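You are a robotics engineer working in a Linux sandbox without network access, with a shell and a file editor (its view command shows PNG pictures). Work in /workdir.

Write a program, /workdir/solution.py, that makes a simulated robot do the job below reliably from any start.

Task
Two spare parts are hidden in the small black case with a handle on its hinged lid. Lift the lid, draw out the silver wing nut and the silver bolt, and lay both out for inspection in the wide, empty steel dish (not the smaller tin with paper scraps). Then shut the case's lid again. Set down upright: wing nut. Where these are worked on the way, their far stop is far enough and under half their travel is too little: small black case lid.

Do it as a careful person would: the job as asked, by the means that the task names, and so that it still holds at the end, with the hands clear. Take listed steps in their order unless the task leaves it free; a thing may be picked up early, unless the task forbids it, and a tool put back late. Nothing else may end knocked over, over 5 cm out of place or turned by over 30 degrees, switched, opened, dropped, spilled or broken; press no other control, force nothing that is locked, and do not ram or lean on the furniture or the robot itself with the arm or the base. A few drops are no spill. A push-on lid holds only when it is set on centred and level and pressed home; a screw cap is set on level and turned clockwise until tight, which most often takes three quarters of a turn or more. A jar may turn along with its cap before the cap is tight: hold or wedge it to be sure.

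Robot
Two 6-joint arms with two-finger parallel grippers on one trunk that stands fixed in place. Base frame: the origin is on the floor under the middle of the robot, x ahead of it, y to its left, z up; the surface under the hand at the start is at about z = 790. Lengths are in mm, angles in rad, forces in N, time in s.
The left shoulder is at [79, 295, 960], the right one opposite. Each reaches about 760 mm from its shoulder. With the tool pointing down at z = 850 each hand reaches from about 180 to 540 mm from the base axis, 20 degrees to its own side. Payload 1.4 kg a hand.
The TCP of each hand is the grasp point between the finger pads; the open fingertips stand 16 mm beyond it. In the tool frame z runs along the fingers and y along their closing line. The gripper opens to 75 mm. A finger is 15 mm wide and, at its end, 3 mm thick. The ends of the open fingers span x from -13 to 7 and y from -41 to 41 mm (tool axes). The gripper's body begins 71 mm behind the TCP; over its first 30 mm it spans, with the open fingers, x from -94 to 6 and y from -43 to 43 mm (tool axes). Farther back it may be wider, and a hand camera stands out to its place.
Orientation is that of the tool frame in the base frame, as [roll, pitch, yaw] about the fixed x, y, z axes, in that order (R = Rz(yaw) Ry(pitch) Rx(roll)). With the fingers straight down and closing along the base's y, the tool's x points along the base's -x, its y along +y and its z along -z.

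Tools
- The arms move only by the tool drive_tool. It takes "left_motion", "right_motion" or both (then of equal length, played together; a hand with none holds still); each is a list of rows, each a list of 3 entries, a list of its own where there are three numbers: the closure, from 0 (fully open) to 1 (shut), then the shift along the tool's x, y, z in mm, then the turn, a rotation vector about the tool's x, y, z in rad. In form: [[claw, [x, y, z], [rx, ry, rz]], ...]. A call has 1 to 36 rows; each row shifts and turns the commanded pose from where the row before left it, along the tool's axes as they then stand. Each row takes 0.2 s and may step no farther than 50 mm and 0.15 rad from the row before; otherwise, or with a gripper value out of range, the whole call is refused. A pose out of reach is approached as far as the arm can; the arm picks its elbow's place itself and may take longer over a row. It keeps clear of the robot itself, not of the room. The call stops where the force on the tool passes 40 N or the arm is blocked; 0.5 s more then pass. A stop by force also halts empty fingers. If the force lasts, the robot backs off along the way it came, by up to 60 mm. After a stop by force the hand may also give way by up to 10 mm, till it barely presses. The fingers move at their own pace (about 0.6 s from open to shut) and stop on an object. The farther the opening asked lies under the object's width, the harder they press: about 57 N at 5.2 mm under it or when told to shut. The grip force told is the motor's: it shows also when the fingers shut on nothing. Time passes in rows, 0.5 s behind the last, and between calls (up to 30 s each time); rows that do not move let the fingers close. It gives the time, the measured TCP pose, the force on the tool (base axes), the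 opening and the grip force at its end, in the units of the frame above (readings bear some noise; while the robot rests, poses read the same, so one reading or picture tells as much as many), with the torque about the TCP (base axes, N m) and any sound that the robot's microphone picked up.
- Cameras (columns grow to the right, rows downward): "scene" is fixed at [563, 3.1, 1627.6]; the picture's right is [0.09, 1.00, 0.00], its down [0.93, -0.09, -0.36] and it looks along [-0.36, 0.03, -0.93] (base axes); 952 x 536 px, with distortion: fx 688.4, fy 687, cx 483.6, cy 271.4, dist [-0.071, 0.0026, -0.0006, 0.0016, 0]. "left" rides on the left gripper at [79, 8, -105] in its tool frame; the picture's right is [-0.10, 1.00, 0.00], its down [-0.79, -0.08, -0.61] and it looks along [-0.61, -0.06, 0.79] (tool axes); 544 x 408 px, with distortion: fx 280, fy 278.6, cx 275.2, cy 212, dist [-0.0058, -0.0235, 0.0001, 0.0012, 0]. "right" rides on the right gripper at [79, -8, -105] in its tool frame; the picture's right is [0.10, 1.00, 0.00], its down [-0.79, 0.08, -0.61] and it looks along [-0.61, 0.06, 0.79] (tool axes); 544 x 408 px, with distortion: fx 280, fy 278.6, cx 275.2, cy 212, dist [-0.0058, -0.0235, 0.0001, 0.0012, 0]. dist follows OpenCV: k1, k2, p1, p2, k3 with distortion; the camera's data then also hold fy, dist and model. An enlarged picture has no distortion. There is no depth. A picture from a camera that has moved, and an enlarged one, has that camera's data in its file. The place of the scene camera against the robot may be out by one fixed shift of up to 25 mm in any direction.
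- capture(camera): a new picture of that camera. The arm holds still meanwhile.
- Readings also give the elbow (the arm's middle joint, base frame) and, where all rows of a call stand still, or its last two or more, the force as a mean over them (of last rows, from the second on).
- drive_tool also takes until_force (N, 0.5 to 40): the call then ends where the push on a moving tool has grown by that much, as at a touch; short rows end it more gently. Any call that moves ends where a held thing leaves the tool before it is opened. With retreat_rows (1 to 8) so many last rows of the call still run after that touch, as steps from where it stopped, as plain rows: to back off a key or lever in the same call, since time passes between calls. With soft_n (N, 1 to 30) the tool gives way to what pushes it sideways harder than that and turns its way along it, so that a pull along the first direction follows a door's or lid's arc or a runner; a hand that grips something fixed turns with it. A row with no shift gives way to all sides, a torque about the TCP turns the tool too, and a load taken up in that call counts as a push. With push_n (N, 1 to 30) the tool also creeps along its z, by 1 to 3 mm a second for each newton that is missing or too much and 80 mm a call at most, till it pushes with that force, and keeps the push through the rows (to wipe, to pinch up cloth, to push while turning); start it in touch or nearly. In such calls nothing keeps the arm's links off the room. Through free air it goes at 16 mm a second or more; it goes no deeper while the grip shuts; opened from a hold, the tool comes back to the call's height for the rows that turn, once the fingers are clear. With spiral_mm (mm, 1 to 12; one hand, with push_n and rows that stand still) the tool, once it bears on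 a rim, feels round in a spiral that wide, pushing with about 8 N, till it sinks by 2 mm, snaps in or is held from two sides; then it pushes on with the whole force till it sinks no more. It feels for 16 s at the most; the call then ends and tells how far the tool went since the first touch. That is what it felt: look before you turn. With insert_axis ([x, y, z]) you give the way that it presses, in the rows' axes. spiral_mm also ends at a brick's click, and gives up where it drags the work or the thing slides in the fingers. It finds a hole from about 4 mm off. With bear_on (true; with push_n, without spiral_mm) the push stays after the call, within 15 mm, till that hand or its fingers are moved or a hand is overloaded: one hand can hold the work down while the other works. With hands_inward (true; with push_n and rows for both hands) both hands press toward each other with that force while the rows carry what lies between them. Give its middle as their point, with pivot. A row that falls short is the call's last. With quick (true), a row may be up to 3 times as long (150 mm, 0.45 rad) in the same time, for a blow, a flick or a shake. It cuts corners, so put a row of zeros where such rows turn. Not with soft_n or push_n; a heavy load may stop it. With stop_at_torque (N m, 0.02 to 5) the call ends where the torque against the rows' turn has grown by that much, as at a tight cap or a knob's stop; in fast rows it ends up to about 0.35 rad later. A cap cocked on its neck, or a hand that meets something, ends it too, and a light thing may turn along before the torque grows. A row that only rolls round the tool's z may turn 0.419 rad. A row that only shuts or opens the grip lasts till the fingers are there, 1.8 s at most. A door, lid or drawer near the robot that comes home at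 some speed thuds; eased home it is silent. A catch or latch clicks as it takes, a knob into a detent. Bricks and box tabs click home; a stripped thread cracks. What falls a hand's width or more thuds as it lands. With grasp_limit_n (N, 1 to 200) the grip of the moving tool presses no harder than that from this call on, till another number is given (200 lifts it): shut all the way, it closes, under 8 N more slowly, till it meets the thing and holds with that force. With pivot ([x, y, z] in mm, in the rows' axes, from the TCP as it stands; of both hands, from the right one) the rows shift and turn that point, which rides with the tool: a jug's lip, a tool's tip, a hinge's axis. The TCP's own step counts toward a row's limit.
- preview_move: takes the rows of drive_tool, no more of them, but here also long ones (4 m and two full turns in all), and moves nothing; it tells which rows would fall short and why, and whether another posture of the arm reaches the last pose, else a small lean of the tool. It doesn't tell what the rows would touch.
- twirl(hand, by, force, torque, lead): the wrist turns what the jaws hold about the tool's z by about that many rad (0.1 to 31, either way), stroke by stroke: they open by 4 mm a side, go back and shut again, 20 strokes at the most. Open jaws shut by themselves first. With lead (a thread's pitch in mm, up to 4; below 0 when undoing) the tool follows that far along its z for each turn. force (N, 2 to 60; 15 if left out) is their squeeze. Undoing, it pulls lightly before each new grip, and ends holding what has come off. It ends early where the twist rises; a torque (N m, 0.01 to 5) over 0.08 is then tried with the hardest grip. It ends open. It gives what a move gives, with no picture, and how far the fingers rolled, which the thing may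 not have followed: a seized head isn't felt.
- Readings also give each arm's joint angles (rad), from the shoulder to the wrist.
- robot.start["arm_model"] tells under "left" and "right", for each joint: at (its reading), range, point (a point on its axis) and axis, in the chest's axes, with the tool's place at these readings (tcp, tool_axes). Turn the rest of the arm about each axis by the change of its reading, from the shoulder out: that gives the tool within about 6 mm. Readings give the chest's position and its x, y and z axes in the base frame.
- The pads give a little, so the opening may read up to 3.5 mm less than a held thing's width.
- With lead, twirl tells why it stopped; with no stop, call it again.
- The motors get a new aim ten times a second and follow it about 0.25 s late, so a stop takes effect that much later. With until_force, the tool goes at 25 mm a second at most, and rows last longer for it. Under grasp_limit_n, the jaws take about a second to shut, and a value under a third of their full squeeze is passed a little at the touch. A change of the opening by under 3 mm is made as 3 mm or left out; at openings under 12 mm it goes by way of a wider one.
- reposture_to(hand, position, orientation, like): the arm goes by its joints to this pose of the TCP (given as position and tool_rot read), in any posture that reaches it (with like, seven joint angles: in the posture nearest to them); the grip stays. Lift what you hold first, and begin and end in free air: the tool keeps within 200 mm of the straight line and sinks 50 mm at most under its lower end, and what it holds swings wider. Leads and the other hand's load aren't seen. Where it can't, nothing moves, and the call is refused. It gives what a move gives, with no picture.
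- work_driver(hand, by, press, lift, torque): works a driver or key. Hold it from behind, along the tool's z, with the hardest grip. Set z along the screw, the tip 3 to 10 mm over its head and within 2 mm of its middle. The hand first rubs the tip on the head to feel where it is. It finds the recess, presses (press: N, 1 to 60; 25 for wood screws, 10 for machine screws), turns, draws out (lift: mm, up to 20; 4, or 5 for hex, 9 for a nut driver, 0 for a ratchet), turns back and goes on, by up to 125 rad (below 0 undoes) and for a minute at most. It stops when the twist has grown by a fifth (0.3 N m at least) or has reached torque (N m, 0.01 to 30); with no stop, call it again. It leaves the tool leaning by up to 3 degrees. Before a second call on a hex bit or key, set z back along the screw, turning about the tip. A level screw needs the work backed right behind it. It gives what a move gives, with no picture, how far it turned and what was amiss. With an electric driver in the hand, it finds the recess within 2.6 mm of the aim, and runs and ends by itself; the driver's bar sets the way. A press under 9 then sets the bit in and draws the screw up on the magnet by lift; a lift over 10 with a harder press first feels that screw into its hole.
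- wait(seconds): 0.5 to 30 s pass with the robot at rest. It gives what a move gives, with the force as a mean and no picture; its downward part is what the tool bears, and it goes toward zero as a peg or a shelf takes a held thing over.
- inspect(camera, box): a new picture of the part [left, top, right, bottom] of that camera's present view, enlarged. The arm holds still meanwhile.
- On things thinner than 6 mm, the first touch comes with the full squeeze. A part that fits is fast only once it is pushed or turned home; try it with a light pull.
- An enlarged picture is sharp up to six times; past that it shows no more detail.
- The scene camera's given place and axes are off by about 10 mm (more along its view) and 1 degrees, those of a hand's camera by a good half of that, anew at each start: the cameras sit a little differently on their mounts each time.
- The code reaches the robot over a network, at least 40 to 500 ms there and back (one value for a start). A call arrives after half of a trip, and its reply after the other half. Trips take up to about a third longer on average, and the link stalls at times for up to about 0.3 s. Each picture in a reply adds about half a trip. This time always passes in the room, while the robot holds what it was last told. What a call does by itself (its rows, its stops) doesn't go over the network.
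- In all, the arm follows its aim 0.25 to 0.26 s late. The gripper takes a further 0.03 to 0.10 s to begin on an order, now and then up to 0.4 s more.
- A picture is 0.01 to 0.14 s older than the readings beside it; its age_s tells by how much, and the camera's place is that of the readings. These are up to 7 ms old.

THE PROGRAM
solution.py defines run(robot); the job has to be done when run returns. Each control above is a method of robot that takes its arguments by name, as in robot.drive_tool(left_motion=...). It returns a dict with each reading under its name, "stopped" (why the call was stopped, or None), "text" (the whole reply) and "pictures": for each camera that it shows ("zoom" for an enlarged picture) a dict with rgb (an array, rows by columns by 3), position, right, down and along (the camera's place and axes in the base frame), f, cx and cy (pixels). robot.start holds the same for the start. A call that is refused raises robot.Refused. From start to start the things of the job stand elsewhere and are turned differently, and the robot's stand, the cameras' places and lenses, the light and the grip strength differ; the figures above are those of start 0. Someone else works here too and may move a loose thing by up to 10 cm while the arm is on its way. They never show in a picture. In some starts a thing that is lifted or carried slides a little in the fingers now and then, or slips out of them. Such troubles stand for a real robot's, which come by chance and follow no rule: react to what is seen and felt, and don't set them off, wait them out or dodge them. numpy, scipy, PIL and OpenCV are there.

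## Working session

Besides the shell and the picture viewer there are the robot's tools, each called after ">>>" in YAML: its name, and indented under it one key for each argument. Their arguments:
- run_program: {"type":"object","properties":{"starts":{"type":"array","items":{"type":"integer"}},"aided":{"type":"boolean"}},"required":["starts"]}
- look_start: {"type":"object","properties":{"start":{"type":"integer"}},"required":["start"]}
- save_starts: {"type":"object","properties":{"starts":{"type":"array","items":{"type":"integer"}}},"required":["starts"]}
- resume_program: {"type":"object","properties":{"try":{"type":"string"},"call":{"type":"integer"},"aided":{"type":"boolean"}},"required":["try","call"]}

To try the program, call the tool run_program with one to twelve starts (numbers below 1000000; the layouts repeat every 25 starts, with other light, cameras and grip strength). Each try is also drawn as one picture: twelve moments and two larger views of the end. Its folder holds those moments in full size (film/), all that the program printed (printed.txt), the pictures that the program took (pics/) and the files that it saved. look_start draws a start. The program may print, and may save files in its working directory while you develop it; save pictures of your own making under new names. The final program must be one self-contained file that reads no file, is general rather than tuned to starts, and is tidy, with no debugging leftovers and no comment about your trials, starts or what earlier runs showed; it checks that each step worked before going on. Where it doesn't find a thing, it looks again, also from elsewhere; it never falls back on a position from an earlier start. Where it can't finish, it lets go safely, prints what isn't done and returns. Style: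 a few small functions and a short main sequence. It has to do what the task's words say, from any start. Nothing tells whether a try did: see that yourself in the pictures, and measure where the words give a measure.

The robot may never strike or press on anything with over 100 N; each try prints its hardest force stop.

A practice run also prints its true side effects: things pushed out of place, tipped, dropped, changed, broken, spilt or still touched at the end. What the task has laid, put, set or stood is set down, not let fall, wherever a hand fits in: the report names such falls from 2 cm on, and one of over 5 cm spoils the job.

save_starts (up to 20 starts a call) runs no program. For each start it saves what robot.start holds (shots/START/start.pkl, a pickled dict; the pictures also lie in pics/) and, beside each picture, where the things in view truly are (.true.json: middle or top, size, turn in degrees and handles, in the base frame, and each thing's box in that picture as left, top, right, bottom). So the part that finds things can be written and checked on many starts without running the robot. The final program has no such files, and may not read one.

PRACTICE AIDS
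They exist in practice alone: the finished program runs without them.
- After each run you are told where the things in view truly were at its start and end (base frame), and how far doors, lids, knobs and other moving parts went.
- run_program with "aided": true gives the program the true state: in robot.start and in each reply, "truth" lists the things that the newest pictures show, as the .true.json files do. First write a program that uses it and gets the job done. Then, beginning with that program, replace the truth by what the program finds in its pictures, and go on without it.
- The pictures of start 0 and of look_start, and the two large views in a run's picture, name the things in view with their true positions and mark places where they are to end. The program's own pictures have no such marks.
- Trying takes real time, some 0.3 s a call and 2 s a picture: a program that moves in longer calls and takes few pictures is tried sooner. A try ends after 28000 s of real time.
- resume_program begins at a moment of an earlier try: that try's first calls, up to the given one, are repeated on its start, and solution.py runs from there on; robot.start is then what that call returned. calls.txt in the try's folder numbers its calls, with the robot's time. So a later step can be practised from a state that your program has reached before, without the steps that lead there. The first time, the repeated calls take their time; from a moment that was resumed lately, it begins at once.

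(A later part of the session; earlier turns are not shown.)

```bash
cd /workdir; ls runs/028_start33; cat runs/028_start33/log.txt | cut -c1-220 | head -150; cat runs/028_start33/printed.txt | cut -c1-250 | head -60
```

```text
calls.txt
film
film.png
finds.pkl
log.txt
pics
printed.txt
reads.pkl
shots.pkl
solution.py
> survey  call 0
> locate wing nut call 3
> view_case  call 3
  case left 0.98 0 [12.9 24.2  3.2]
  case left 1.0 0 [0.1 2.2 0.1]
> raise_by_handle  call 7
  case left 0.97 0 [-3.   5.9  5.9]
  case left 1.0 0 [ 3.7 -2.4 -3.6]
  case left 0.99 41 [ 5.6 -7.7 -5.8]
   lidtruth 80.0 [402.0, 99.0, 808.0]
> swing_by_edge  call 18
  case left 0.91 81 [-2.1  1.   0.2]
   lidtruth 100.0 [402.0, 99.0, 808.0]
> view_case  call 23
  case left 0.96 101 [-2.3  1.   2.3]
  part wing nut case 32 None 0.82 [389.6  39.4 793.7] -93 0
  part bolt case 32 None 0.7 [393.9 103.6 795.2] 88 0
grasp wing nut left (0, 0, 5) [175.9  15.  178.9] [ 293.1 -159. ] 0
> pick wing nut call 27
  case left 0.98 100 [ 3.8 -2.2 -0.7]
  part wing nut case 24 0 0.82 [393.3  37.9 794.9] -92 0
  part wing nut case 8 0 0.85 [393.3  39.3 795.3] -92 0
  touch -2.2 reading [-0.2  0.3  0.9]
  part wing nut case 10.190734199138888 0 0.74 [392.5  37.5 793.2] -94 0
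  miss 1.1 -1.4
  grip 11.3
  lifted 11.3
   truth [('bolt', [402.0, 129.0, 803.0], -89.0, 0, [794.0, 811.0]), ('wing nut', [398.0, 68.0, 853.0], -88.0, 3, [843.0, 863.0])]
> place  call 48
  dish left 0.91 [ 2.7 -1.2  3.7]
  touched -0.5 [-0.3 -0.1  0.6] 11.3
  part wing nut dish 18 None 0.69 [ 296.2 -161.4  803.2] 119 0
   truth [('bolt', [402.0, 129.0, 803.0], -89.0, 0, [794.0, 811.0]), ('wing nut', [308.0, -136.0, 814.0], -56.0, 0, [804.0, 823.0])]
grasp bolt right (3, 0, 6) [-175.6   24.9 -178.1] [ 306.7 -215.4] 0
> view_dish  call 64
  dish right 0.89 [ 6.7 19.7 -2. ]
grasp bolt right (3, 0, 6) [-171.2   24.7 -176.3] [ 307.4 -214.9] 0
> pick bolt call 67
  case right 0.86 100 [4.5 0.8 1.3]
  part bolt case 24 0 0.57 [398.3 106.  792.2] 93 0
  part bolt case 8 0 0.62 [398.1 111.5 791. ] 93 0
  touch 3.0 reading [-2.2 -0.3 -4.8]
  part bolt case 10.969994552282287 0 0.57 [401.1 105.8 793.7] 93 0
  miss -6.7 -2.6
  grip 8.4
   [call 89 stopped: stopped in row 5 (right hand): the held thing left the tool; the commanded pose is now the measured one]
   truth [('bolt', [392.0, 118.0, 803.0], -87.0, 0, [794.0, 811.0]), ('wing nut', [308.0, -136.0, 814.0], -56.0, 0, [804.0, 823.0])]
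Trouble: the right arm was stopped: stopped in row 5 (right hand): the held thing left the tool; the commanded pose is now the measured one.
> survey  call 90
> locate bolt call 92
> view_case  call 92
  case left 0.97 101 [-2.4  3.2 -3.7]
  part bolt case 32 None 0.71 [385.1  91.1 794.6] 91 0
grasp bolt right (3, 0, 6) [180.  25. 180.] [ 303.9 -214.1] 0
> view_dish  call 95
  dish right 0.93 [ 3.7  0.1 -2.9]
grasp bolt left (3, 0, 6) [-175.9   15.     1.1] [ 282.3 -191.8] 0
> pick bolt call 98
  case left 0.86 101 [-0.5 -4.3 -0.7]
  part bolt case 24 0 0.64 [384.4  86.5 793.7] 91 0
  part bolt case 8 0 0.65 [384.2  86.4 793.9] 90 0
  touch -1.4 reading [ 0.2 -0.3  0.5]
  part bolt case 9.370205200622877 0 0.59 [384.8  86.1 792.7] 91 0
  miss 0.1 -2.3
  grip 8.4
   [call 122 stopped: stopped in row 6 (left hand): the held thing left the tool; the commanded pose is now the measured one]
   truth [('bolt', [378.0, 110.0, 800.0], -91.0, 174, [788.0, 812.0]), ('wing nut', [308.0, -136.0, 814.0], -56.0, 0, [804.0, 823.0])]
Trouble: the left arm was stopped: stopped in row 6 (left hand): the held thing left the tool; the commanded pose is now the measured one.
> survey  call 123
> locate bolt call 125
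> view_case  call 125
  case left 0.94 100 [-1.2 -0.4  1.1]
  part bolt case 32 None 0.68 [369.1  72.8 794. ] -96 0
grasp bolt left (3, 0, 6) [180.  15. 180.] [ 270.6 -192.3] 0
> pick bolt call 128
  case left 0.99 100 [ 3.1 -5.1  1.1]
  part bolt case 24 0 0.59 [372.7  73.  795.1] -96 0
  part bolt case 8 0 0.61 [372.3  73.3 795.8] -94 0
  touch -5.2 reading [ 1.4 -0.7  5. ]
  part bolt case 13.242067038491427 0 0.54 [370.6  66.7 790.6] -94 0
  miss 6.6 5.0
  grip 13.5
  lifted 13.5
   truth [('bolt', [368.0, 115.0, 848.0], -93.0, 170, [834.0, 861.0]), ('wing nut', [308.0, -136.0, 814.0], -56.0, 0, [804.0, 823.0])]
> place  call 149
  dish left 0.34 [  6.7 -14.9  -4. ]
   truth [('bolt', [273.0, -150.0, 848.0], -78.0, 171, [835.0, 862.0]), ('wing nut', [308.0, -136.0, 814.0], -56.0, 0, [804.0, 823.0])]
Trouble: the dish is not where it was.
> survey  call 151
> place  call 153
  touched 4.3 [-1.4  0.1 -4.1] 13.5
  part bolt table 18 None 0.6 [360.4 -74.3 791.4] 138 0
   truth [('bolt', [366.0, -45.0, 799.0], -38.0, 172, [787.0, 812.0]), ('wing nut', [308.0, -136.0, 814.0], -56.0, 0, [804.0, 823.0])]
grasp bolt right (3, 0, 6) [180.   5. 180.] [ 304.  -214.2] 0
> view_dish  call 167
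  dish right 0.95 [ 1.1 -1.6  1.9]
grasp bolt right (3, 0, 6) [180.   5. 180.] [ 304.4 -213.7] 0
> pick bolt call 170
  part bolt table 24 0 0.59 [347.4 -55.7 790.4] 139 0
  part bolt table 8 0 0.68 [351.8 -56.5 791.2] 139 0
  touch 3.0 reading [-0.3 -0.6 -3.1]
  part bolt table 11.049521012260016 0 0.65 [353.4 -56.6 793.9] 139 0
  miss -1.4 -0.4
  grip 15.4
   truth [('bolt', [366.0, -32.0, 799.0], -43.0, 172, [787.0, 812.0]), ('wing nut', [308.0, -136.0, 814.0], -56.0, 0, [804.0, 823.0])]
Trouble: the fingers did not shut on the bolt.
> survey  call 191
> locate bolt call 193
  new thing [350.  44. 790.]
> view_case  call 194
  case left 0.89 100 [-1.7 -2.3 -0.3]
  part bolt table 30 None 0.37 [327.7  12.9 790.4] -133 0
  new thing [300. -22. 790.]
  part bolt table 30 None 0.39 [328.9 -17.6 790.1] -136 0
  new thing [452. -30. 790.]
> view_dish  call 200
  dish right 0.94 [-1.5  1.2 -0.3]
  part bolt table 30 None 0.35 [419.1 -13.6 792.5] 144 0
  new thing [324.  10. 790.]
  part bolt table 30 None 0.41 [341.6  -0.7 790.7] 46 0
> view_dish  call 208
  dish right 0.91 [ 0.5  0.1 -0.5]
  part bolt dish 54 None 0.35 [ 353.6 -193.6  802.4] 86 0
> view_case  call 212
  case left 0.89 100 [ 0.1  0.1 -0.2]
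  part bolt case 32 None 0.67 [353.6 -55.7 794.3] 133 0
grasp bolt right (3, 0, 6) [180.   5. 180.] [ 304.8 -213.5] 0
> pick bolt call 216
  case right 0.82 100 [ 1.4  3.2 -0.1]
  part bolt case 24 0 0.66 [352.8 -53.9 793.1] 137 0
  part bolt case 8 0 0.69 [354.4 -52.6 792.4] 137 0
  touch 3.1 reading [-0.1  0.3 -3.1]
  part bolt case 11.058860051227839 0 0.72 [357.9 -55.2 795.4] 137 0
  miss -4.2 -3.9
  grip 15.1
   truth [('bolt', [365.0, -31.0, 799.0], -46.0, 172, [787.0, 812.0]), ('wing nut', [308.0, -136.0, 814.0], -56.0, 0, [804.0, 823.0])]
Trouble: the fingers did not shut on the bolt.
> view_case  call 238
  case left 0.92 101 [ 0.2 -3.6 -0.3]
> swing_by_edge  call 241
  case left 0.99 101 [ 3.9  5.5 -0. ]
   lidtruth 77.0 [394.0, -18.0, 808.0]
> view_case  call 246
  case left 0.87 78 [-3.5 -5.4  0.8]
> lower_by_handle  call 248
   [call 252 heard: thud]
   lidtruth -0.0 [394.0, -18.0, 808.0]
> view_case  call 255
  case left 0.98 0 [2.9 0.7 0.9]
> review  call 257
Trouble: the right arm was stopped: stopped in row 5 (right hand): the held thing left the tool; the commanded pose is now the measured one.
Trouble: the left arm was stopped: stopped in row 6 (left hand): the held thing left the tool; the commanded pose is now the measured one.
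Trouble: the dish is not where it was.
Trouble: the fingers did not shut on the bolt.
Trouble: the fingers did not shut on the bolt.
   [call 252 heard: thud]
Trouble: the fingers did not shut on the bolt.
Trouble: the dish is not where it was.
Trouble: the dish is not where it was.
Trouble: the dish is not where it was.
Trouble: the dish is not where it was.
Trouble: the case is not where it was.
Trouble: the case is not to be seen.
Not done: the bolt is not laid out in the dish; the lid is not shut.
cpu 92
```

```bash
cd /workdir; cat runs/028_start33/log.txt | cut -c1-220 | tail -n +150; cat dev/sh.py dev/tr.py; cd dev; python3 tr.py 028_start33 0 200 | cut -c1-260
```

```text
> review  call 257
> view_dish  call 257
  dish right 0.96 [ 2.4 -2.   0.9]
  part wing nut dish 14 None 0.72 [ 294.1 -162.6  802.9] -56 0
> locate bolt call 261
> view_case  call 261
  case left 0.98 0 [-1.6 -0.6 -0.6]
> raise_by_handle  call 264
  case left 0.98 0 [1.5 1.  1.7]
  case left 0.98 0 [ 4.8  1.  -1.3]
  case left 1.0 55 [ 0.3 -2.5  5.7]
   lidtruth 73.2 [399.0, -14.0, 808.0]
> swing_by_edge  call 275
  case left 0.96 71 [-4.  13.6  3. ]
   lidtruth 100.0 [400.0, -13.0, 808.0]
> view_case  call 280
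  case left 0.9 100 [ 2.  -7.7 -9.6]
  part bolt case 32 None 0.65 [359.6 -49.4 794.2] 131 0
grasp bolt right (3, 0, 6) [180.   5. 180.] [ 307.3 -215.6] 0
> pick bolt call 283
  case right 0.83 100 [ 1.5  3.  -0.9]
  part bolt case 24 0 0.65 [358.3 -47.5 792.6] 136 0
  part bolt case 8 0 0.7 [359.4 -46.5 792.3] 136 0
  touch 3.0 reading [-0.   0.3 -3. ]
  part bolt case 10.985330147279114 0 0.69 [362.9 -48.9 795. ] 136 0
  miss -3.9 -4.1
  grip 15.4
   truth [('bolt', [372.0, -23.0, 799.0], -47.0, 172, [787.0, 812.0]), ('wing nut', [308.0, -136.0, 814.0], -56.0, 0, [804.0, 823.0])]
Trouble: the fingers did not shut on the bolt.
> survey  call 305
> locate bolt call 307
> view_case  call 307
  case left 0.9 101 [ 0.7  0.7 -0.4]
  part bolt case 32 None 0.64 [366.8 -53.5 793.8] -52 0
grasp bolt right (3, 0, 6) [180.   5.  -0.] [ 314.8 -214.2] 0
> view_dish  call 310
  dish right 0.95 [ 2.  -1.3  0. ]
grasp bolt right (3, 0, 6) [180.   5.  -0.] [ 315.2 -213.7] 0
> pick bolt call 313
  case right 0.89 101 [-1.1  6.5 -1.3]
  part bolt case 24 0 0.46 [360.2 -46.9 792.7] -45 0
  part bolt case 8 0 0.59 [365.9 -49.9 791.3] -45 0
  touch 4.6 reading [-0.1 -0.5 -4.6]
  part bolt case 12.602131928435142 0 0.4 [362.1 -45.8 796.1] -46 0
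  miss 6.0 -2.7
  grip 13.8
  lifted 13.8
   truth [('bolt', [364.0, -32.0, 845.0], -49.0, 172, [832.0, 858.0]), ('wing nut', [308.0, -136.0, 814.0], -56.0, 0, [804.0, 823.0])]
> place  call 335
  dish right 0.59 [-0.1 -2.9  9.3]
   truth [('bolt', [335.0, -193.0, 857.0], -162.0, 172, [844.0, 869.0]), ('wing nut', [308.0, -136.0, 814.0], -56.0, 0, [804.0, 823.0])]
Trouble: the dish is not where it was.
> survey  call 337
> place  call 342
  dish right 0.59 [-2.5 -0.8  4.2]
   truth [('bolt', [339.0, -196.0, 862.0], -163.0, 169, [848.0, 877.0]), ('wing nut', [308.0, -136.0, 814.0], -56.0, 0, [804.0, 823.0])]
Trouble: the dish is not where it was.
> survey  call 344
> place  call 349
  dish right 0.62 [ 0.5  4.3 -0.5]
   truth [('bolt', [340.0, -199.0, 862.0], -163.0, 169, [848.0, 876.0]), ('wing nut', [308.0, -136.0, 814.0], -56.0, 0, [804.0, 823.0])]
Trouble: the dish is not where it was.
> survey  call 351
> place  call 356
  dish right 0.61 [-0.6  1.7  1.8]
   truth [('bolt', [338.0, -199.0, 865.0], -163.0, 169, [851.0, 880.0]), ('wing nut', [308.0, -136.0, 814.0], -56.0, 0, [804.0, 823.0])]
Trouble: the dish is not where it was.
   [call 362 LAG right [ -3.6   5.2 -17.3] rot 1.1 at [ 314.2 -220.9  855.2] q [0.358, 0.255, 0.0, 2.056, 0.75, 1.588, 0.017]]
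   [call 363 LAG right [ -4.1   5.  -24.8] rot 1.0 at [ 314.7 -220.7  854.7] q [0.358, 0.255, 0.0, 2.058, 0.745, 1.588, 0.016]]
> view_case  call 366
  case left 0.24 0 [  1.6 -60.8  20.2]
Trouble: the case is not where it was.
> survey  call 369
Trouble: the case is not to be seen.
> review  call 390
> view_dish  call 390
  dish right 0.75 [1.3 3.7 0.7]
  part wing nut dish 14 None 0.68 [ 293.  -160.7  803.4] 120 0
  part bolt dish 14 None 0.19 [ 304.6 -221.9  804.3] -93 0
  part bolt dish 54 None 0.38 [ 288.2 -245.4  804.9] 179 0
Not done: the bolt is not laid out in the dish; the lid is not shut.
cpu 92
from base import *
# sh.py run_dir idx cols width
def loadd(d):
    out=[]
    with open('/workdir/runs/'+d+'/shots.pkl','rb') as f:
        while True:
            try: out.append(pickle.load(f))
            except EOFError: return out
if __name__=='__main__':
    S=loadd(sys.argv[1]); idx=eval(sys.argv[2]) if sys.argv[2]!='all' else range(len(S))
    mont([label(S[i]['pic']['rgb'][...,::-1].copy(),f"{i} c{S[i]['call']} {S[i]['tag']}") for i in idx if i<len(S)],'m.png',int(sys.argv[3]),int(sys.argv[4])); print(len(S))
from base import *
S=loadd(sys.argv[1])
for i,s in enumerate(S):
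    if i<int(sys.argv[2]) or i>int(sys.argv[3]): continue
    t=s['truth']; g=lambda n:(t[n]['centre'],t[n].get('yaw'),t[n].get('tilt')) if n in t else None
    print(i,s['call'],s['tag'],s['cam'],s['tool'][:3,3].round(1) if 'tool' in s else '',(s['aim']-s['tool'])[:3,3].round(1) if 'tool' in s else '',g('small black case'),g('wing nut'),g('bolt'))
0 3 survey  scene   ([400.0, 100.0, 808.0], -90.0, 0) None None
1 5 view_case  left [387.3 102.3 946.1] [ 2.6 -2.8 -1.1] ([400.0, 100.0, 808.0], -90.0, 0) None None
2 7 view_case  left [391.6  95.8 944.2] [0.1 0.8 1.2] ([400.0, 100.0, 808.0], -90.0, 0) None None
3 9 raise_by_handle  left [359.9  90.4 901.3] [-2.7 -0.5  1.3] ([400.0, 100.0, 808.0], -90.0, 0) None None
4 12 raise_by_handle  left [385.6  82.3 871.6] [ 2.8 -1.7  1.3] ([400.0, 100.0, 808.0], -90.0, 0) None None
5 15 raise_by_handle  left [439.1  76.7 886.2] [ 2.7 -0.7 -0.2] ([402.0, 99.0, 808.0], -90.0, 0) None ([402.0, 129.0, 803.0], -89.0, 0)
6 20 swing_by_edge  left [412.2  82.8 942.5] [-1.3 -2.2  2.7] ([402.0, 99.0, 808.0], -90.0, 0) ([402.0, 64.0, 804.0], -90.0, 0) ([402.0, 129.0, 803.0], -90.0, 0)
7 25 view_case  left [395.6  95.3 942.2] [-1.6  1.2  3.1] ([402.0, 99.0, 808.0], -89.0, 0) ([403.0, 64.0, 804.0], -89.0, 0) ([402.0, 129.0, 803.0], -89.0, 0)
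8 26 view_case  left [395.6  95.3 939.9] [-1.6  1.2  3.1] ([402.0, 99.0, 808.0], -89.0, 0) ([403.0, 64.0, 804.0], -89.0, 0) ([402.0, 129.0, 803.0], -89.0, 0)
9 27 view_case  left [395.6  95.3 939.9] [-1.6  1.2  3.1] ([402.0, 99.0, 808.0], -89.0, 0) ([403.0, 64.0, 804.0], -89.0, 0) ([402.0, 129.0, 803.0], -89.0, 0)
10 29 pick wing nut left [383.7  44.6 870.1] [ 3.5 -1.1 -0.6] ([402.0, 99.0, 808.0], -89.0, 0) ([403.0, 64.0, 804.0], -89.0, 0) ([402.0, 129.0, 803.0], -89.0, 0)
11 30 pick wing nut left [383.7  44.6 870.7] [ 3.5 -1.1 -0.6] ([402.0, 99.0, 808.0], -89.0, 0) ([403.0, 64.0, 804.0], -89.0, 0) ([402.0, 129.0, 803.0], -89.0, 0)
12 34 pick wing nut left [390.5  42.9 836.5] [-1.9  1.1 -4.6] ([402.0, 99.0, 808.0], -89.0, 0) ([403.0, 64.0, 804.0], -89.0, 0) ([402.0, 129.0, 803.0], -89.0, 0)
13 45 pick wing nut left [392.7  43.3 811.6] [-2.   0.9 -6.5] ([402.0, 99.0, 808.0], -89.0, 0) ([403.0, 64.0, 804.0], -89.0, 0) ([402.0, 129.0, 803.0], -89.0, 0)
14 50 place  left [ 292.1 -154.   872.3] [-1.1 -1.2 -2.9] ([403.0, 99.0, 808.0], -89.0, 0) ([307.0, -134.0, 861.0], -56.0, 1) ([402.0, 129.0, 803.0], -89.0, 0)
15 64 place  left [ 291.2 -153.5  858.8] [ 2.1 -2.1 10.7] ([403.0, 99.0, 808.0], -89.0, 0) ([308.0, -136.0, 814.0], -56.0, 0) ([402.0, 129.0, 803.0], -89.0, 0)
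16 67 view_dish  right [ 304.9 -194.   922.8] [1.9 0.8 2.2] ([403.0, 99.0, 808.0], -89.0, 0) ([308.0, -136.0, 814.0], -56.0, 0) ([402.0, 129.0, 803.0], -89.0, 0)
17 69 pick bolt right [392.7  93.7 871.5] [-0.7  4.6 -3.1] ([403.0, 99.0, 808.0], -89.0, 0) ([308.0, -136.0, 814.0], -56.0, 0) ([402.0, 129.0, 803.0], -89.0, 0)
18 70 pick bolt right [392.7  93.7 870.2] [-0.7  4.6 -3.1] ([403.0, 99.0, 808.0], -89.0, 0) ([308.0, -136.0, 814.0], -56.0, 0) ([402.0, 129.0, 803.0], -89.0, 0)
19 74 pick bolt right [393.1 103.5 836. ] [-1.5 -0.6 -8.3] ([403.0, 99.0, 808.0], -89.0, 0) ([308.0, -136.0, 814.0], -56.0, 0) ([402.0, 129.0, 803.0], -89.0, 0)
20 86 pick bolt right [396.4 108.4 813.4] [ -0.8  -1.9 -13.9] ([403.0, 99.0, 808.0], -89.0, 0) ([308.0, -136.0, 814.0], -56.0, 0) ([402.0, 129.0, 803.0], -89.0, 0)
21 92 survey  scene   ([403.0, 99.0, 808.0], -89.0, 0) ([308.0, -136.0, 814.0], -56.0, 0) ([392.0, 118.0, 803.0], -87.0, 0)
22 94 view_case  left [392.1  96.2 946.4] [ 2.4  1.2 -1.4] ([403.0, 99.0, 808.0], -89.0, 0) ([308.0, -136.0, 814.0], -56.0, 0) ([392.0, 118.0, 803.0], -87.0, 0)
23 95 view_case  left [394.5  92.9 950.1] [ 2.4  1.2 -1.4] ([403.0, 99.0, 808.0], -89.0, 0) ([308.0, -136.0, 814.0], -56.0, 0) ([392.0, 118.0, 803.0], -87.0, 0)
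24 98 view_dish  right [ 303.3 -193.9  932.5] [ 0.6  1.7 -7.5] ([403.0, 99.0, 808.0], -89.0, 0) ([308.0, -136.0, 814.0], -56.0, 0) ([392.0, 118.0, 803.0], -87.0, 0)
25 101 pick bolt left [391.  100.2 871.4] [-0.6 -2.4 -1.9] ([403.0, 99.0, 808.0], -89.0, 0) ([308.0, -136.0, 814.0], -56.0, 0) ([392.0, 118.0, 803.0], -87.0, 0)
26 102 pick bolt left [391.  100.2 872.1] [-0.6 -2.4 -1.9] ([403.0, 99.0, 808.0], -89.0, 0) ([308.0, -136.0, 814.0], -56.0, 0) ([392.0, 118.0, 803.0], -87.0, 0)
27 106 pick bolt left [389.6  92.5 836. ] [-4.6 -0.1 -5.8] ([403.0, 99.0, 808.0], -89.0, 0) ([308.0, -136.0, 814.0], -56.0, 0) ([392.0, 118.0, 803.0], -87.0, 0)
28 119 pick bolt left [387.4  93.6 810.4] [ -2.2   0.8 -11.2] ([403.0, 99.0, 808.0], -89.0, 0) ([308.0, -136.0, 814.0], -56.0, 0) ([392.0, 118.0, 803.0], -87.0, 0)
29 125 survey  scene   ([403.0, 99.0, 808.0], -89.0, 0) ([308.0, -136.0, 814.0], -56.0, 0) ([378.0, 110.0, 799.0], -91.0, 172)
30 127 view_case  left [388.6 101.2 942.7] [ 5.5 -4.1  2.3] ([403.0, 99.0, 808.0], -89.0, 0) ([308.0, -136.0, 814.0], -56.0, 0) ([378.0, 110.0, 799.0], -91.0, 172)
31 128 view_case  left [389.8 101.6 941.6] [ 5.5 -4.1  2.3] ([403.0, 99.0, 808.0], -89.0, 0) ([308.0, -136.0, 814.0], -56.0, 0) ([378.0, 110.0, 799.0], -91.0, 172)
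32 130 pick bolt left [361.6  74.5 875.2] [ 2.3 -0.5 -5.6] ([403.0, 99.0, 808.0], -89.0, 0) ([308.0, -136.0, 814.0], -56.0, 0) ([378.0, 110.0, 799.0], -91.0, 172)
33 131 pick bolt left [361.6  74.5 874.1] [ 2.3 -0.5 -5.6] ([403.0, 99.0, 808.0], -89.0, 0) ([308.0, -136.0, 814.0], -56.0, 0) ([378.0, 110.0, 799.0], -91.0, 172)
34 135 pick bolt left [367.9  74.8 836.9] [ 1.9 -1.2 -5.1] ([403.0, 99.0, 808.0], -89.0, 0) ([308.0, -136.0, 814.0], -56.0, 0) ([378.0, 110.0, 799.0], -91.0, 172)
35 146 pick bolt left [366.2  74.8 807.7] [ 2.3 -0.7 -7.6] ([403.0, 99.0, 808.0], -89.0, 0) ([308.0, -136.0, 814.0], -56.0, 0) ([378.0, 110.0, 799.0], -91.0, 172)
36 151 place  left [ 264.  -186.7  862.8] [ 6.4 -4.6  6.6] ([304.0, -153.0, 855.0], -74.0, 3) ([308.0, -136.0, 814.0], -56.0, 0) ([273.0, -150.0, 848.0], -78.0, 171)
37 153 survey  scene   ([356.0, 75.0, 968.0], -35.0, 2) ([308.0, -136.0, 814.0], -56.0, 0) ([330.0, 58.0, 961.0], -39.0, 171)
38 167 place  left [359.5 -77.2 857.8] [ 4.8 -3.4 11.6] ([391.0, -28.0, 808.0], -34.0, 0) ([308.0, -136.0, 814.0], -56.0, 0) ([366.0, -45.0, 799.0], -38.0, 172)
39 170 view_dish  right [ 305.9 -196.6  931.6] [-1.9  4.4 -6.6] ([390.0, -20.0, 808.0], -37.0, 0) ([308.0, -136.0, 814.0], -56.0, 0) ([364.0, -36.0, 799.0], -42.0, 172)
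40 172 pick bolt right [365.  -79.4 875.9] [-5.4  5.9 -5.9] ([390.0, -20.0, 808.0], -37.0, 0) ([308.0, -136.0, 814.0], -56.0, 0) ([364.0, -36.0, 799.0], -42.0, 172)
41 176 pick bolt right [345.8 -55.3 831.6] [-6.7  2.6 -8.1] ([390.0, -20.0, 808.0], -37.0, 0) ([308.0, -136.0, 814.0], -56.0, 0) ([364.0, -36.0, 799.0], -42.0, 172)
42 187 pick bolt right [351.3 -55.3 810.8] [ -7.2   1.  -11.3] ([390.0, -19.0, 808.0], -37.0, 0) ([308.0, -136.0, 814.0], -56.0, 0) ([364.0, -36.0, 799.0], -42.0, 172)
43 193 survey  scene   ([392.0, -18.0, 808.0], -39.0, 0) ([308.0, -136.0, 814.0], -56.0, 0) ([366.0, -32.0, 799.0], -44.0, 172)
44 194 locate bolt scene   ([392.0, -18.0, 808.0], -39.0, 0) ([308.0, -136.0, 814.0], -56.0, 0) ([366.0, -32.0, 799.0], -44.0, 172)
45 196 view_case  left [340.3  -8.9 945.7] [ 3.5 -3.7 -0.7] ([392.0, -18.0, 808.0], -39.0, 0) ([308.0, -136.0, 814.0], -56.0, 0) ([366.0, -32.0, 799.0], -44.0, 172)
46 198 view_case  left [348.1  46.4 922.9] [ 1.9 -2.4  2.1] ([392.0, -18.0, 808.0], -39.0, 0) ([308.0, -136.0, 814.0], -56.0, 0) ([366.0, -32.0, 799.0], -44.0, 172)
47 200 view_case  left [297.4 -20.2 925.6] [ 2.6 -1.8 -0.6] ([392.0, -18.0, 808.0], -39.0, 0) ([308.0, -136.0, 814.0], -56.0, 0) ([366.0, -32.0, 799.0], -44.0, 172)
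48 203 view_dish  right [ 306.2 -195.7  928.9] [-2.3  3.5 -3.9] ([392.0, -18.0, 808.0], -39.0, 0) ([308.0, -136.0, 814.0], -56.0, 0) ([366.0, -32.0, 799.0], -44.0, 172)
49 205 view_dish  right [416.4 -64.2 928.5] [-5.   5.  -3.5] ([392.0, -18.0, 808.0], -39.0, 0) ([308.0, -136.0, 814.0], -56.0, 0) ([366.0, -32.0, 799.0], -44.0, 172)
50 208 view_dish  left [320.5  12.1 927.1] [ 3.5 -2.1 -2.1] ([392.0, -18.0, 808.0], -39.0, 0) ([308.0, -136.0, 814.0], -56.0, 0) ([366.0, -32.0, 799.0], -44.0, 172)
51 211 view_dish  right [ 304.  -196.1  930.4] [-0.1  4.  -5.4] ([392.0, -18.0, 808.0], -39.0, 0) ([308.0, -136.0, 814.0], -56.0, 0) ([366.0, -32.0, 799.0], -44.0, 172)
52 212 view_dish  right [ 304.  -196.1  930.9] [-0.1  4.  -5.4] ([392.0, -18.0, 808.0], -39.0, 0) ([308.0, -136.0, 814.0], -56.0, 0) ([366.0, -32.0, 799.0], -44.0, 172)
53 215 view_case  left [345.4 -11.2 946.4] [ 3.6 -2.7 -0. ] ([392.0, -18.0, 808.0], -39.0, 0) ([308.0, -136.0, 814.0], -56.0, 0) ([366.0, -32.0, 799.0], -44.0, 172)
54 216 view_case  left [345.4 -11.2 946.6] [ 3.6 -2.7 -0. ] ([392.0, -18.0, 808.0], -39.0, 0) ([308.0, -136.0, 814.0], -56.0, 0) ([366.0, -32.0, 799.0], -44.0, 172)
55 219 pick bolt right [357.4 -62.6 873.6] [-6.3  5.4 -3.7] ([392.0, -18.0, 808.0], -39.0, 0) ([308.0, -136.0, 814.0], -56.0, 0) ([366.0, -32.0, 799.0], -44.0, 172)
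56 220 pick bolt right [357.4 -62.6 873.7] [-6.3  5.4 -3.7] ([392.0, -18.0, 808.0], -39.0, 0) ([308.0, -136.0, 814.0], -56.0, 0) ([366.0, -32.0, 799.0], -44.0, 172)
57 224 pick bolt right [350.7 -54.9 834.7] [-6.9  3.6 -8.1] ([392.0, -18.0, 808.0], -39.0, 0) ([308.0, -136.0, 814.0], -56.0, 0) ([366.0, -32.0, 799.0], -44.0, 172)
58 235 pick bolt right [351.8 -54.5 812.1] [ -5.6   4.1 -10.6] ([392.0, -18.0, 808.0], -39.0, 0) ([308.0, -136.0, 814.0], -56.0, 0) ([366.0, -32.0, 799.0], -44.0, 172)
59 241 view_case  left [342.6  -8.5 947.3] [ 4.9 -2.9 -1.4] ([394.0, -18.0, 808.0], -41.0, 0) ([308.0, -136.0, 814.0], -56.0, 0) ([365.0, -31.0, 799.0], -46.0, 172)
60 243 swing_by_edge  left [405.3  -3.3 944.9] [ 5.2 -1.9 -0.7] ([394.0, -18.0, 808.0], -41.0, 0) ([308.0, -136.0, 814.0], -56.0, 0) ([365.0, -31.0, 799.0], -46.0, 172)
61 248 view_case  left [355.9  -7.3 941.6] [-1.6 -1.2  4.6] ([394.0, -18.0, 808.0], -41.0, 0) ([308.0, -136.0, 814.0], -56.0, 0) ([365.0, -31.0, 799.0], -46.0, 172)
62 257 view_case  left [349.5 -11.9 939.2] [ 2.2 -1.5  7.1] ([394.0, -18.0, 808.0], -41.0, 0) ([308.0, -136.0, 814.0], -56.0, 0) ([365.0, -30.0, 799.0], -45.0, 172)
63 260 view_dish  right [ 305.1 -196.7  931.1] [-0.7  4.7 -6.1] ([394.0, -18.0, 808.0], -41.0, 0) ([308.0, -136.0, 814.0], -56.0, 0) ([365.0, -30.0, 799.0], -45.0, 172)
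64 261 view_dish  right [ 305.1 -196.7  930.2] [-0.7  4.7 -6.1] ([394.0, -18.0, 808.0], -41.0, 0) ([308.0, -136.0, 814.0], -56.0, 0) ([365.0, -30.0, 799.0], -45.0, 172)
65 264 view_case  left [350.4  -7.6 948.1] [ 4.  -4.2 -2. ] ([394.0, -18.0, 808.0], -41.0, 0) ([308.0, -136.0, 814.0], -56.0, 0) ([365.0, -30.0, 799.0], -45.0, 172)
66 266 raise_by_handle  left [349.2 -56.9 903.2] [ 2.9 -3.1 -1. ] ([394.0, -18.0, 808.0], -41.0, 0) ([308.0, -136.0, 814.0], -56.0, 0) ([365.0, -30.0, 799.0], -45.0, 172)
67 269 raise_by_handle  left [384.9 -44.9 870.1] [ 3.   1.  -4.9] ([394.0, -18.0, 808.0], -41.0, 0) ([308.0, -136.0, 814.0], -56.0, 0) ([365.0, -30.0, 799.0], -45.0, 172)
68 272 raise_by_handle  left [421.7  -4.2 878.5] [ 5.5 -1.7  8.1] ([395.0, -17.0, 808.0], -41.0, 0) ([308.0, -136.0, 814.0], -56.0, 0) ([367.0, -30.0, 799.0], -45.0, 172)
69 277 swing_by_edge  left [391.9 -27.2 946.3] [ 2.6 -1.2 -0.9] ([399.0, -14.0, 808.0], -40.0, 0) ([308.0, -136.0, 814.0], -56.0, 0) ([370.0, -27.0, 799.0], -44.0, 172)
70 282 view_case  left [354.2   1.6 941.4] [-0.5 -1.4  4.5] ([400.0, -13.0, 808.0], -41.0, 0) ([308.0, -136.0, 814.0], -56.0, 0) ([371.0, -26.0, 799.0], -45.0, 172)
71 283 view_case  left [354.2   1.6 950.9] [-0.5 -1.4  4.5] ([400.0, -13.0, 808.0], -41.0, 0) ([308.0, -136.0, 814.0], -56.0, 0) ([371.0, -26.0, 799.0], -45.0, 172)
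72 286 pick bolt right [363.5 -56.1 873.9] [-6.5  5.3 -4. ] ([400.0, -13.0, 808.0], -41.0, 0) ([308.0, -136.0, 814.0], -56.0, 0) ([371.0, -26.0, 799.0], -45.0, 172)
73 287 pick bolt right [363.5 -56.1 874.8] [-6.5  5.3 -4. ] ([400.0, -13.0, 808.0], -41.0, 0) ([308.0, -136.0, 814.0], -56.0, 0) ([371.0, -26.0, 799.0], -45.0, 172)
74 291 pick bolt right [356.4 -48.2 833.6] [-8.6  2.8 -7.6] ([400.0, -13.0, 808.0], -41.0, 0) ([308.0, -136.0, 814.0], -56.0, 0) ([371.0, -26.0, 799.0], -45.0, 172)
75 301 pick bolt right [356.8 -48.3 811.8] [ -6.3   3.3 -12. ] ([400.0, -13.0, 808.0], -41.0, 0) ([308.0, -136.0, 814.0], -56.0, 0) ([371.0, -26.0, 799.0], -45.0, 172)
76 307 survey  scene   ([401.0, -13.0, 808.0], -42.0, 0) ([308.0, -136.0, 814.0], -56.0, 0) ([372.0, -24.0, 799.0], -47.0, 172)
77 309 view_case  left [351.5  -4.3 945.8] [ 3.3 -1.8 -0.8] ([401.0, -13.0, 808.0], -42.0, 0) ([308.0, -136.0, 814.0], -56.0, 0) ([372.0, -24.0, 799.0], -47.0, 172)
78 310 view_case  left [350.8  -5.  946.3] [ 3.3 -1.8 -0.8] ([401.0, -13.0, 808.0], -42.0, 0) ([308.0, -136.0, 814.0], -56.0, 0) ([372.0, -24.0, 799.0], -47.0, 172)
79 313 view_dish  right [ 303.4 -196.5  931.1] [ 0.4  4.3 -6.1] ([401.0, -13.0, 808.0], -42.0, 0) ([308.0, -136.0, 814.0], -56.0, 0) ([372.0, -24.0, 799.0], -47.0, 172)
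80 315 pick bolt right [372.7 -65.7 875.6] [-5.1  5.9 -5.7] ([401.0, -13.0, 808.0], -42.0, 0) ([308.0, -136.0, 814.0], -56.0, 0) ([372.0, -24.0, 799.0], -47.0, 172)
81 316 pick bolt right [372.7 -65.7 876.8] [-5.1  5.9 -5.7] ([401.0, -13.0, 808.0], -42.0, 0) ([308.0, -136.0, 814.0], -56.0, 0) ([372.0, -24.0, 799.0], -47.0, 172)
82 320 pick bolt right [361.3 -53.3 833.3] [-7.9  5.3 -9. ] ([401.0, -13.0, 808.0], -42.0, 0) ([308.0, -136.0, 814.0], -56.0, 0) ([372.0, -24.0, 799.0], -47.0, 172)
83 332 pick bolt right [368.  -55.8 812.2] [ -7.8   2.4 -13.5] ([401.0, -13.0, 808.0], -42.0, 0) ([308.0, -136.0, 814.0], -56.0, 0) ([372.0, -23.0, 799.0], -47.0, 172)
84 337 place  right [ 312.6 -215.2  871.7] [-1.7  1.  -1.8] ([332.0, -226.0, 864.0], -158.0, 3) ([308.0, -136.0, 814.0], -56.0, 0) ([335.0, -193.0, 857.0], -162.0, 172)
85 339 survey  scene   ([362.0, -40.0, 972.0], -134.0, 11) ([308.0, -136.0, 814.0], -56.0, 0) ([352.0, -8.0, 967.0], -138.0, 161)
86 340 survey  right [331.7 -37.5 979.2] [-1.7  5.6  0.8] ([363.0, -40.0, 972.0], -134.0, 11) ([308.0, -136.0, 814.0], -56.0, 0) ([352.0, -8.0, 968.0], -138.0, 161)
87 342 survey  scene   ([349.0, -302.0, 978.0], -172.0, 12) ([308.0, -136.0, 814.0], -56.0, 0) ([361.0, -270.0, 974.0], -177.0, 160)
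88 344 place  right [ 316.5 -217.4  876.5] [-3.4  2.9 -6.6] ([336.0, -229.0, 869.0], -159.0, 4) ([308.0, -136.0, 814.0], -56.0, 0) ([339.0, -196.0, 862.0], -163.0, 169)
89 346 survey  scene   ([362.0, -37.0, 972.0], -134.0, 11) ([308.0, -136.0, 814.0], -56.0, 0) ([352.0, -5.0, 968.0], -138.0, 161)
90 347 survey  right [332.4 -35.3 979.9] [-2.4  3.4  0.1] ([362.0, -37.0, 972.0], -134.0, 11) ([308.0, -136.0, 814.0], -56.0, 0) ([352.0, -5.0, 968.0], -138.0, 161)
91 349 survey  scene   ([344.0, -303.0, 976.0], -173.0, 11) ([308.0, -136.0, 814.0], -56.0, 0) ([356.0, -272.0, 972.0], -177.0, 161)
92 351 place  right [ 316.4 -219.6  876.5] [-6.1  3.7 -6.6] ([336.0, -232.0, 868.0], -159.0, 4) ([308.0, -136.0, 814.0], -56.0, 0) ([340.0, -199.0, 862.0], -163.0, 169)
93 353 survey  scene   ([361.0, -37.0, 972.0], -134.0, 11) ([308.0, -136.0, 814.0], -56.0, 0) ([350.0, -5.0, 968.0], -138.0, 161)
94 354 survey  right [331.2 -35.8 980.6] [-1.2  3.9 -0.6] ([361.0, -37.0, 973.0], -134.0, 11) ([308.0, -136.0, 814.0], -56.0, 0) ([350.0, -5.0, 968.0], -138.0, 161)
95 356 survey  scene   ([347.0, -303.0, 977.0], -173.0, 12) ([308.0, -136.0, 814.0], -56.0, 0) ([358.0, -272.0, 973.0], -177.0, 160)
96 358 place  right [ 314.5 -219.9  879. ] [-3.9  4.2 -9.1] ([334.0, -232.0, 872.0], -159.0, 4) ([308.0, -136.0, 814.0], -56.0, 0) ([338.0, -199.0, 865.0], -163.0, 169)
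97 369 view_case  left [354.7  -1.1 945.6] [ 0.1 -1.9  0.4] ([316.0, -261.0, 833.0], 176.0, 56) ([309.0, -136.0, 814.0], -57.0, 0) ([324.0, -272.0, 806.0], 172.0, 20)
98 371 survey  scene   ([316.0, -261.0, 833.0], 176.0, 56) ([309.0, -136.0, 814.0], -57.0, 0) ([324.0, -272.0, 806.0], 172.0, 20)
99 373 survey  scene   ([316.0, -261.0, 833.0], 176.0, 56) ([309.0, -136.0, 814.0], -57.0, 0) ([324.0, -272.0, 806.0], 172.0, 20)
100 374 survey  left [323.9  31.7 979.9] [ 6.1 -4.3  0.1] ([316.0, -261.0, 833.0], 176.0, 56) ([309.0, -136.0, 814.0], -57.0, 0) ([324.0, -272.0, 806.0], 172.0, 20)
101 376 survey  scene   ([316.0, -261.0, 833.0], 176.0, 56) ([309.0, -136.0, 814.0], -57.0, 0) ([324.0, -272.0, 806.0], 172.0, 20)
102 377 survey  left [330.1 246.2 981.5] [-0.1  0.8 -1.5] ([316.0, -261.0, 833.0], 176.0, 56) ([309.0, -136.0, 814.0], -57.0, 0) ([324.0, -272.0, 806.0], 172.0, 20)
103 379 survey  scene   ([316.0, -261.0, 833.0], 176.0, 56) ([309.0, -136.0, 814.0], -57.0, 0) ([324.0, -272.0, 806.0], 172.0, 20)
104 380 survey  left [326.1 139.4 980.3] [ 3.9 -2.2 -0.3] ([316.0, -261.0, 833.0], 176.0, 56) ([309.0, -136.0, 814.0], -57.0, 0) ([324.0, -272.0, 806.0], 172.0, 20)
105 383 survey  scene   ([316.0, -261.0, 833.0], 176.0, 56) ([309.0, -136.0, 814.0], -57.0, 0) ([324.0, -272.0, 806.0], 172.0, 20)
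106 384 survey  right [332.7 -34.7 983.8] [-2.7  2.8 -3.8] ([316.0, -261.0, 833.0], 176.0, 56) ([309.0, -136.0, 814.0], -57.0, 0) ([324.0, -272.0, 806.0], 172.0, 20)
107 386 survey  scene   ([316.0, -261.0, 833.0], 176.0, 56) ([309.0, -136.0, 814.0], -57.0, 0) ([324.0, -272.0, 806.0], 172.0, 20)
108 387 survey  right [ 337.6 -289.2  985.1] [-7.6  2.8 -5.1] ([316.0, -261.0, 833.0], 176.0, 56) ([309.0, -136.0, 814.0], -57.0, 0) ([324.0, -272.0, 806.0], 172.0, 20)
109 389 survey  scene   ([316.0, -261.0, 833.0], 176.0, 56) ([309.0, -136.0, 814.0], -57.0, 0) ([324.0, -272.0, 806.0], 172.0, 20)
110 390 survey  right [ 332.9 -161.7  984.1] [-2.9  2.6 -4.1] ([316.0, -261.0, 833.0], 176.0, 56) ([309.0, -136.0, 814.0], -57.0, 0) ([324.0, -272.0, 806.0], 172.0, 20)
111 392 view_dish  right [ 308.  -197.3  932.8] [-5.   1.3 -7.8] ([316.0, -261.0, 833.0], 176.0, 56) ([309.0, -136.0, 814.0], -57.0, 0) ([324.0, -272.0, 806.0], 172.0, 20)
112 393 view_dish  right [ 308.  -197.3  932.1] [-5.   1.3 -7.8] ([316.0, -261.0, 833.0], 176.0, 56) ([309.0, -136.0, 814.0], -57.0, 0) ([324.0, -272.0, 806.0], 172.0, 20)
113 394 view_dish  right [ 308.  -197.3  932.1] [-5.   1.3 -7.8] ([316.0, -261.0, 833.0], 176.0, 56) ([309.0, -136.0, 814.0], -57.0, 0) ([324.0, -272.0, 806.0], 172.0, 20)
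114 395 view_dish  right [ 308.  -197.3  932.1] [-5.   1.3 -7.8] ([316.0, -261.0, 833.0], 176.0, 56) ([309.0, -136.0, 814.0], -57.0, 0) ([324.0, -272.0, 806.0], 172.0, 20)
```

View /workdir/runs/028_start33/film.png

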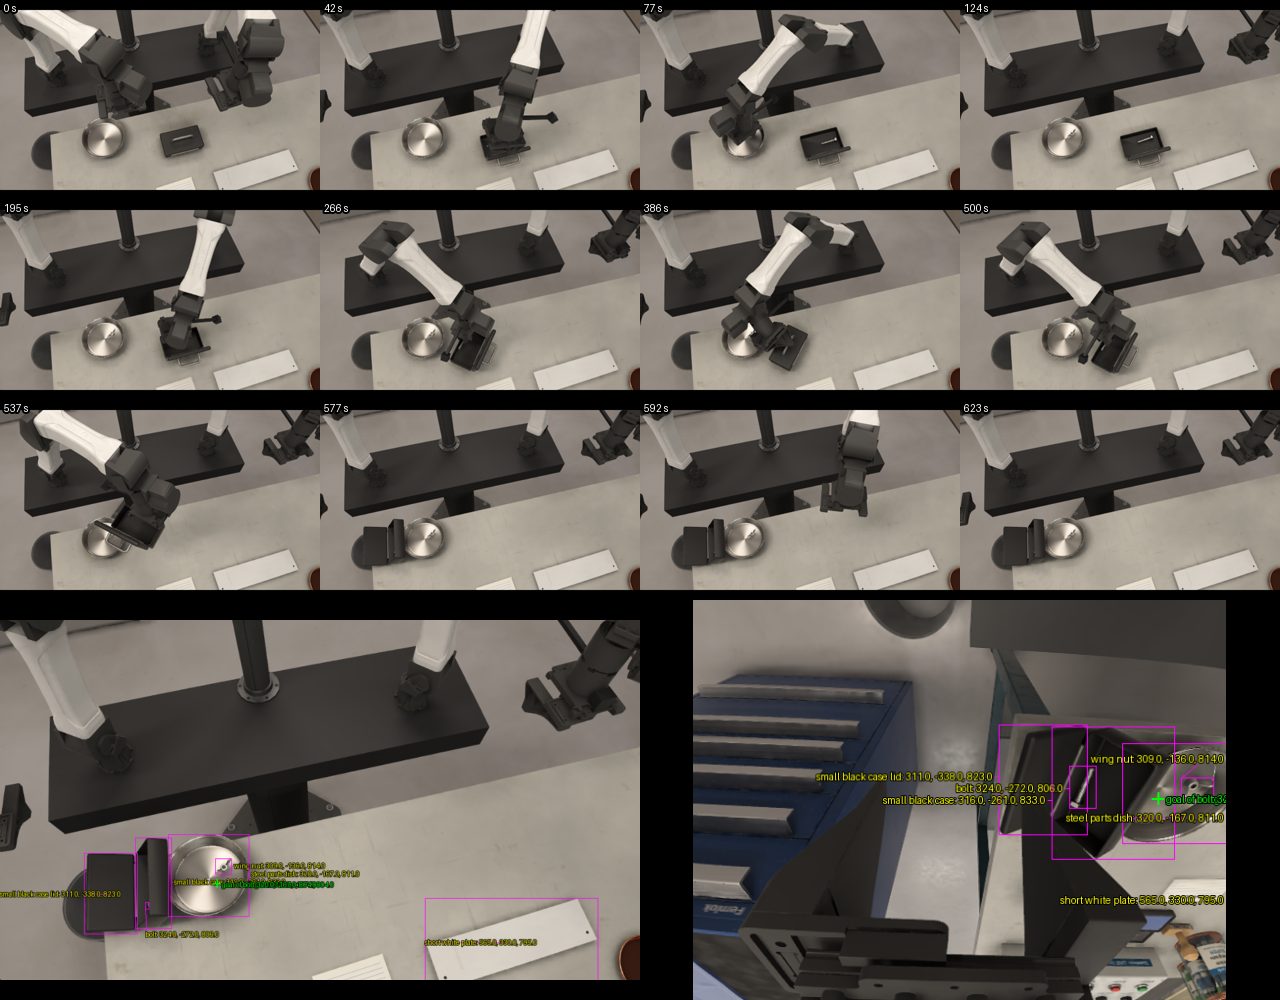

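```bash
cd /workdir/dev; python3 sh.py 028_start33 "[30,32,33,34,35,36]" 3 520; grep -h "  grip" ../runs/02[5-8]*/log.txt | sort -k2 -n | uniq -c | awk '{printf "%s:%s ", $3,$1}'
```

```text
115
0.0:1 8.2:2 8.3:5 8.4:13 8.5:2 8.6:2 11.3:3 11.4:5 11.5:10 11.6:1 11.7:1 13.5:1 13.8:1 15.1:1 15.4:2 
```

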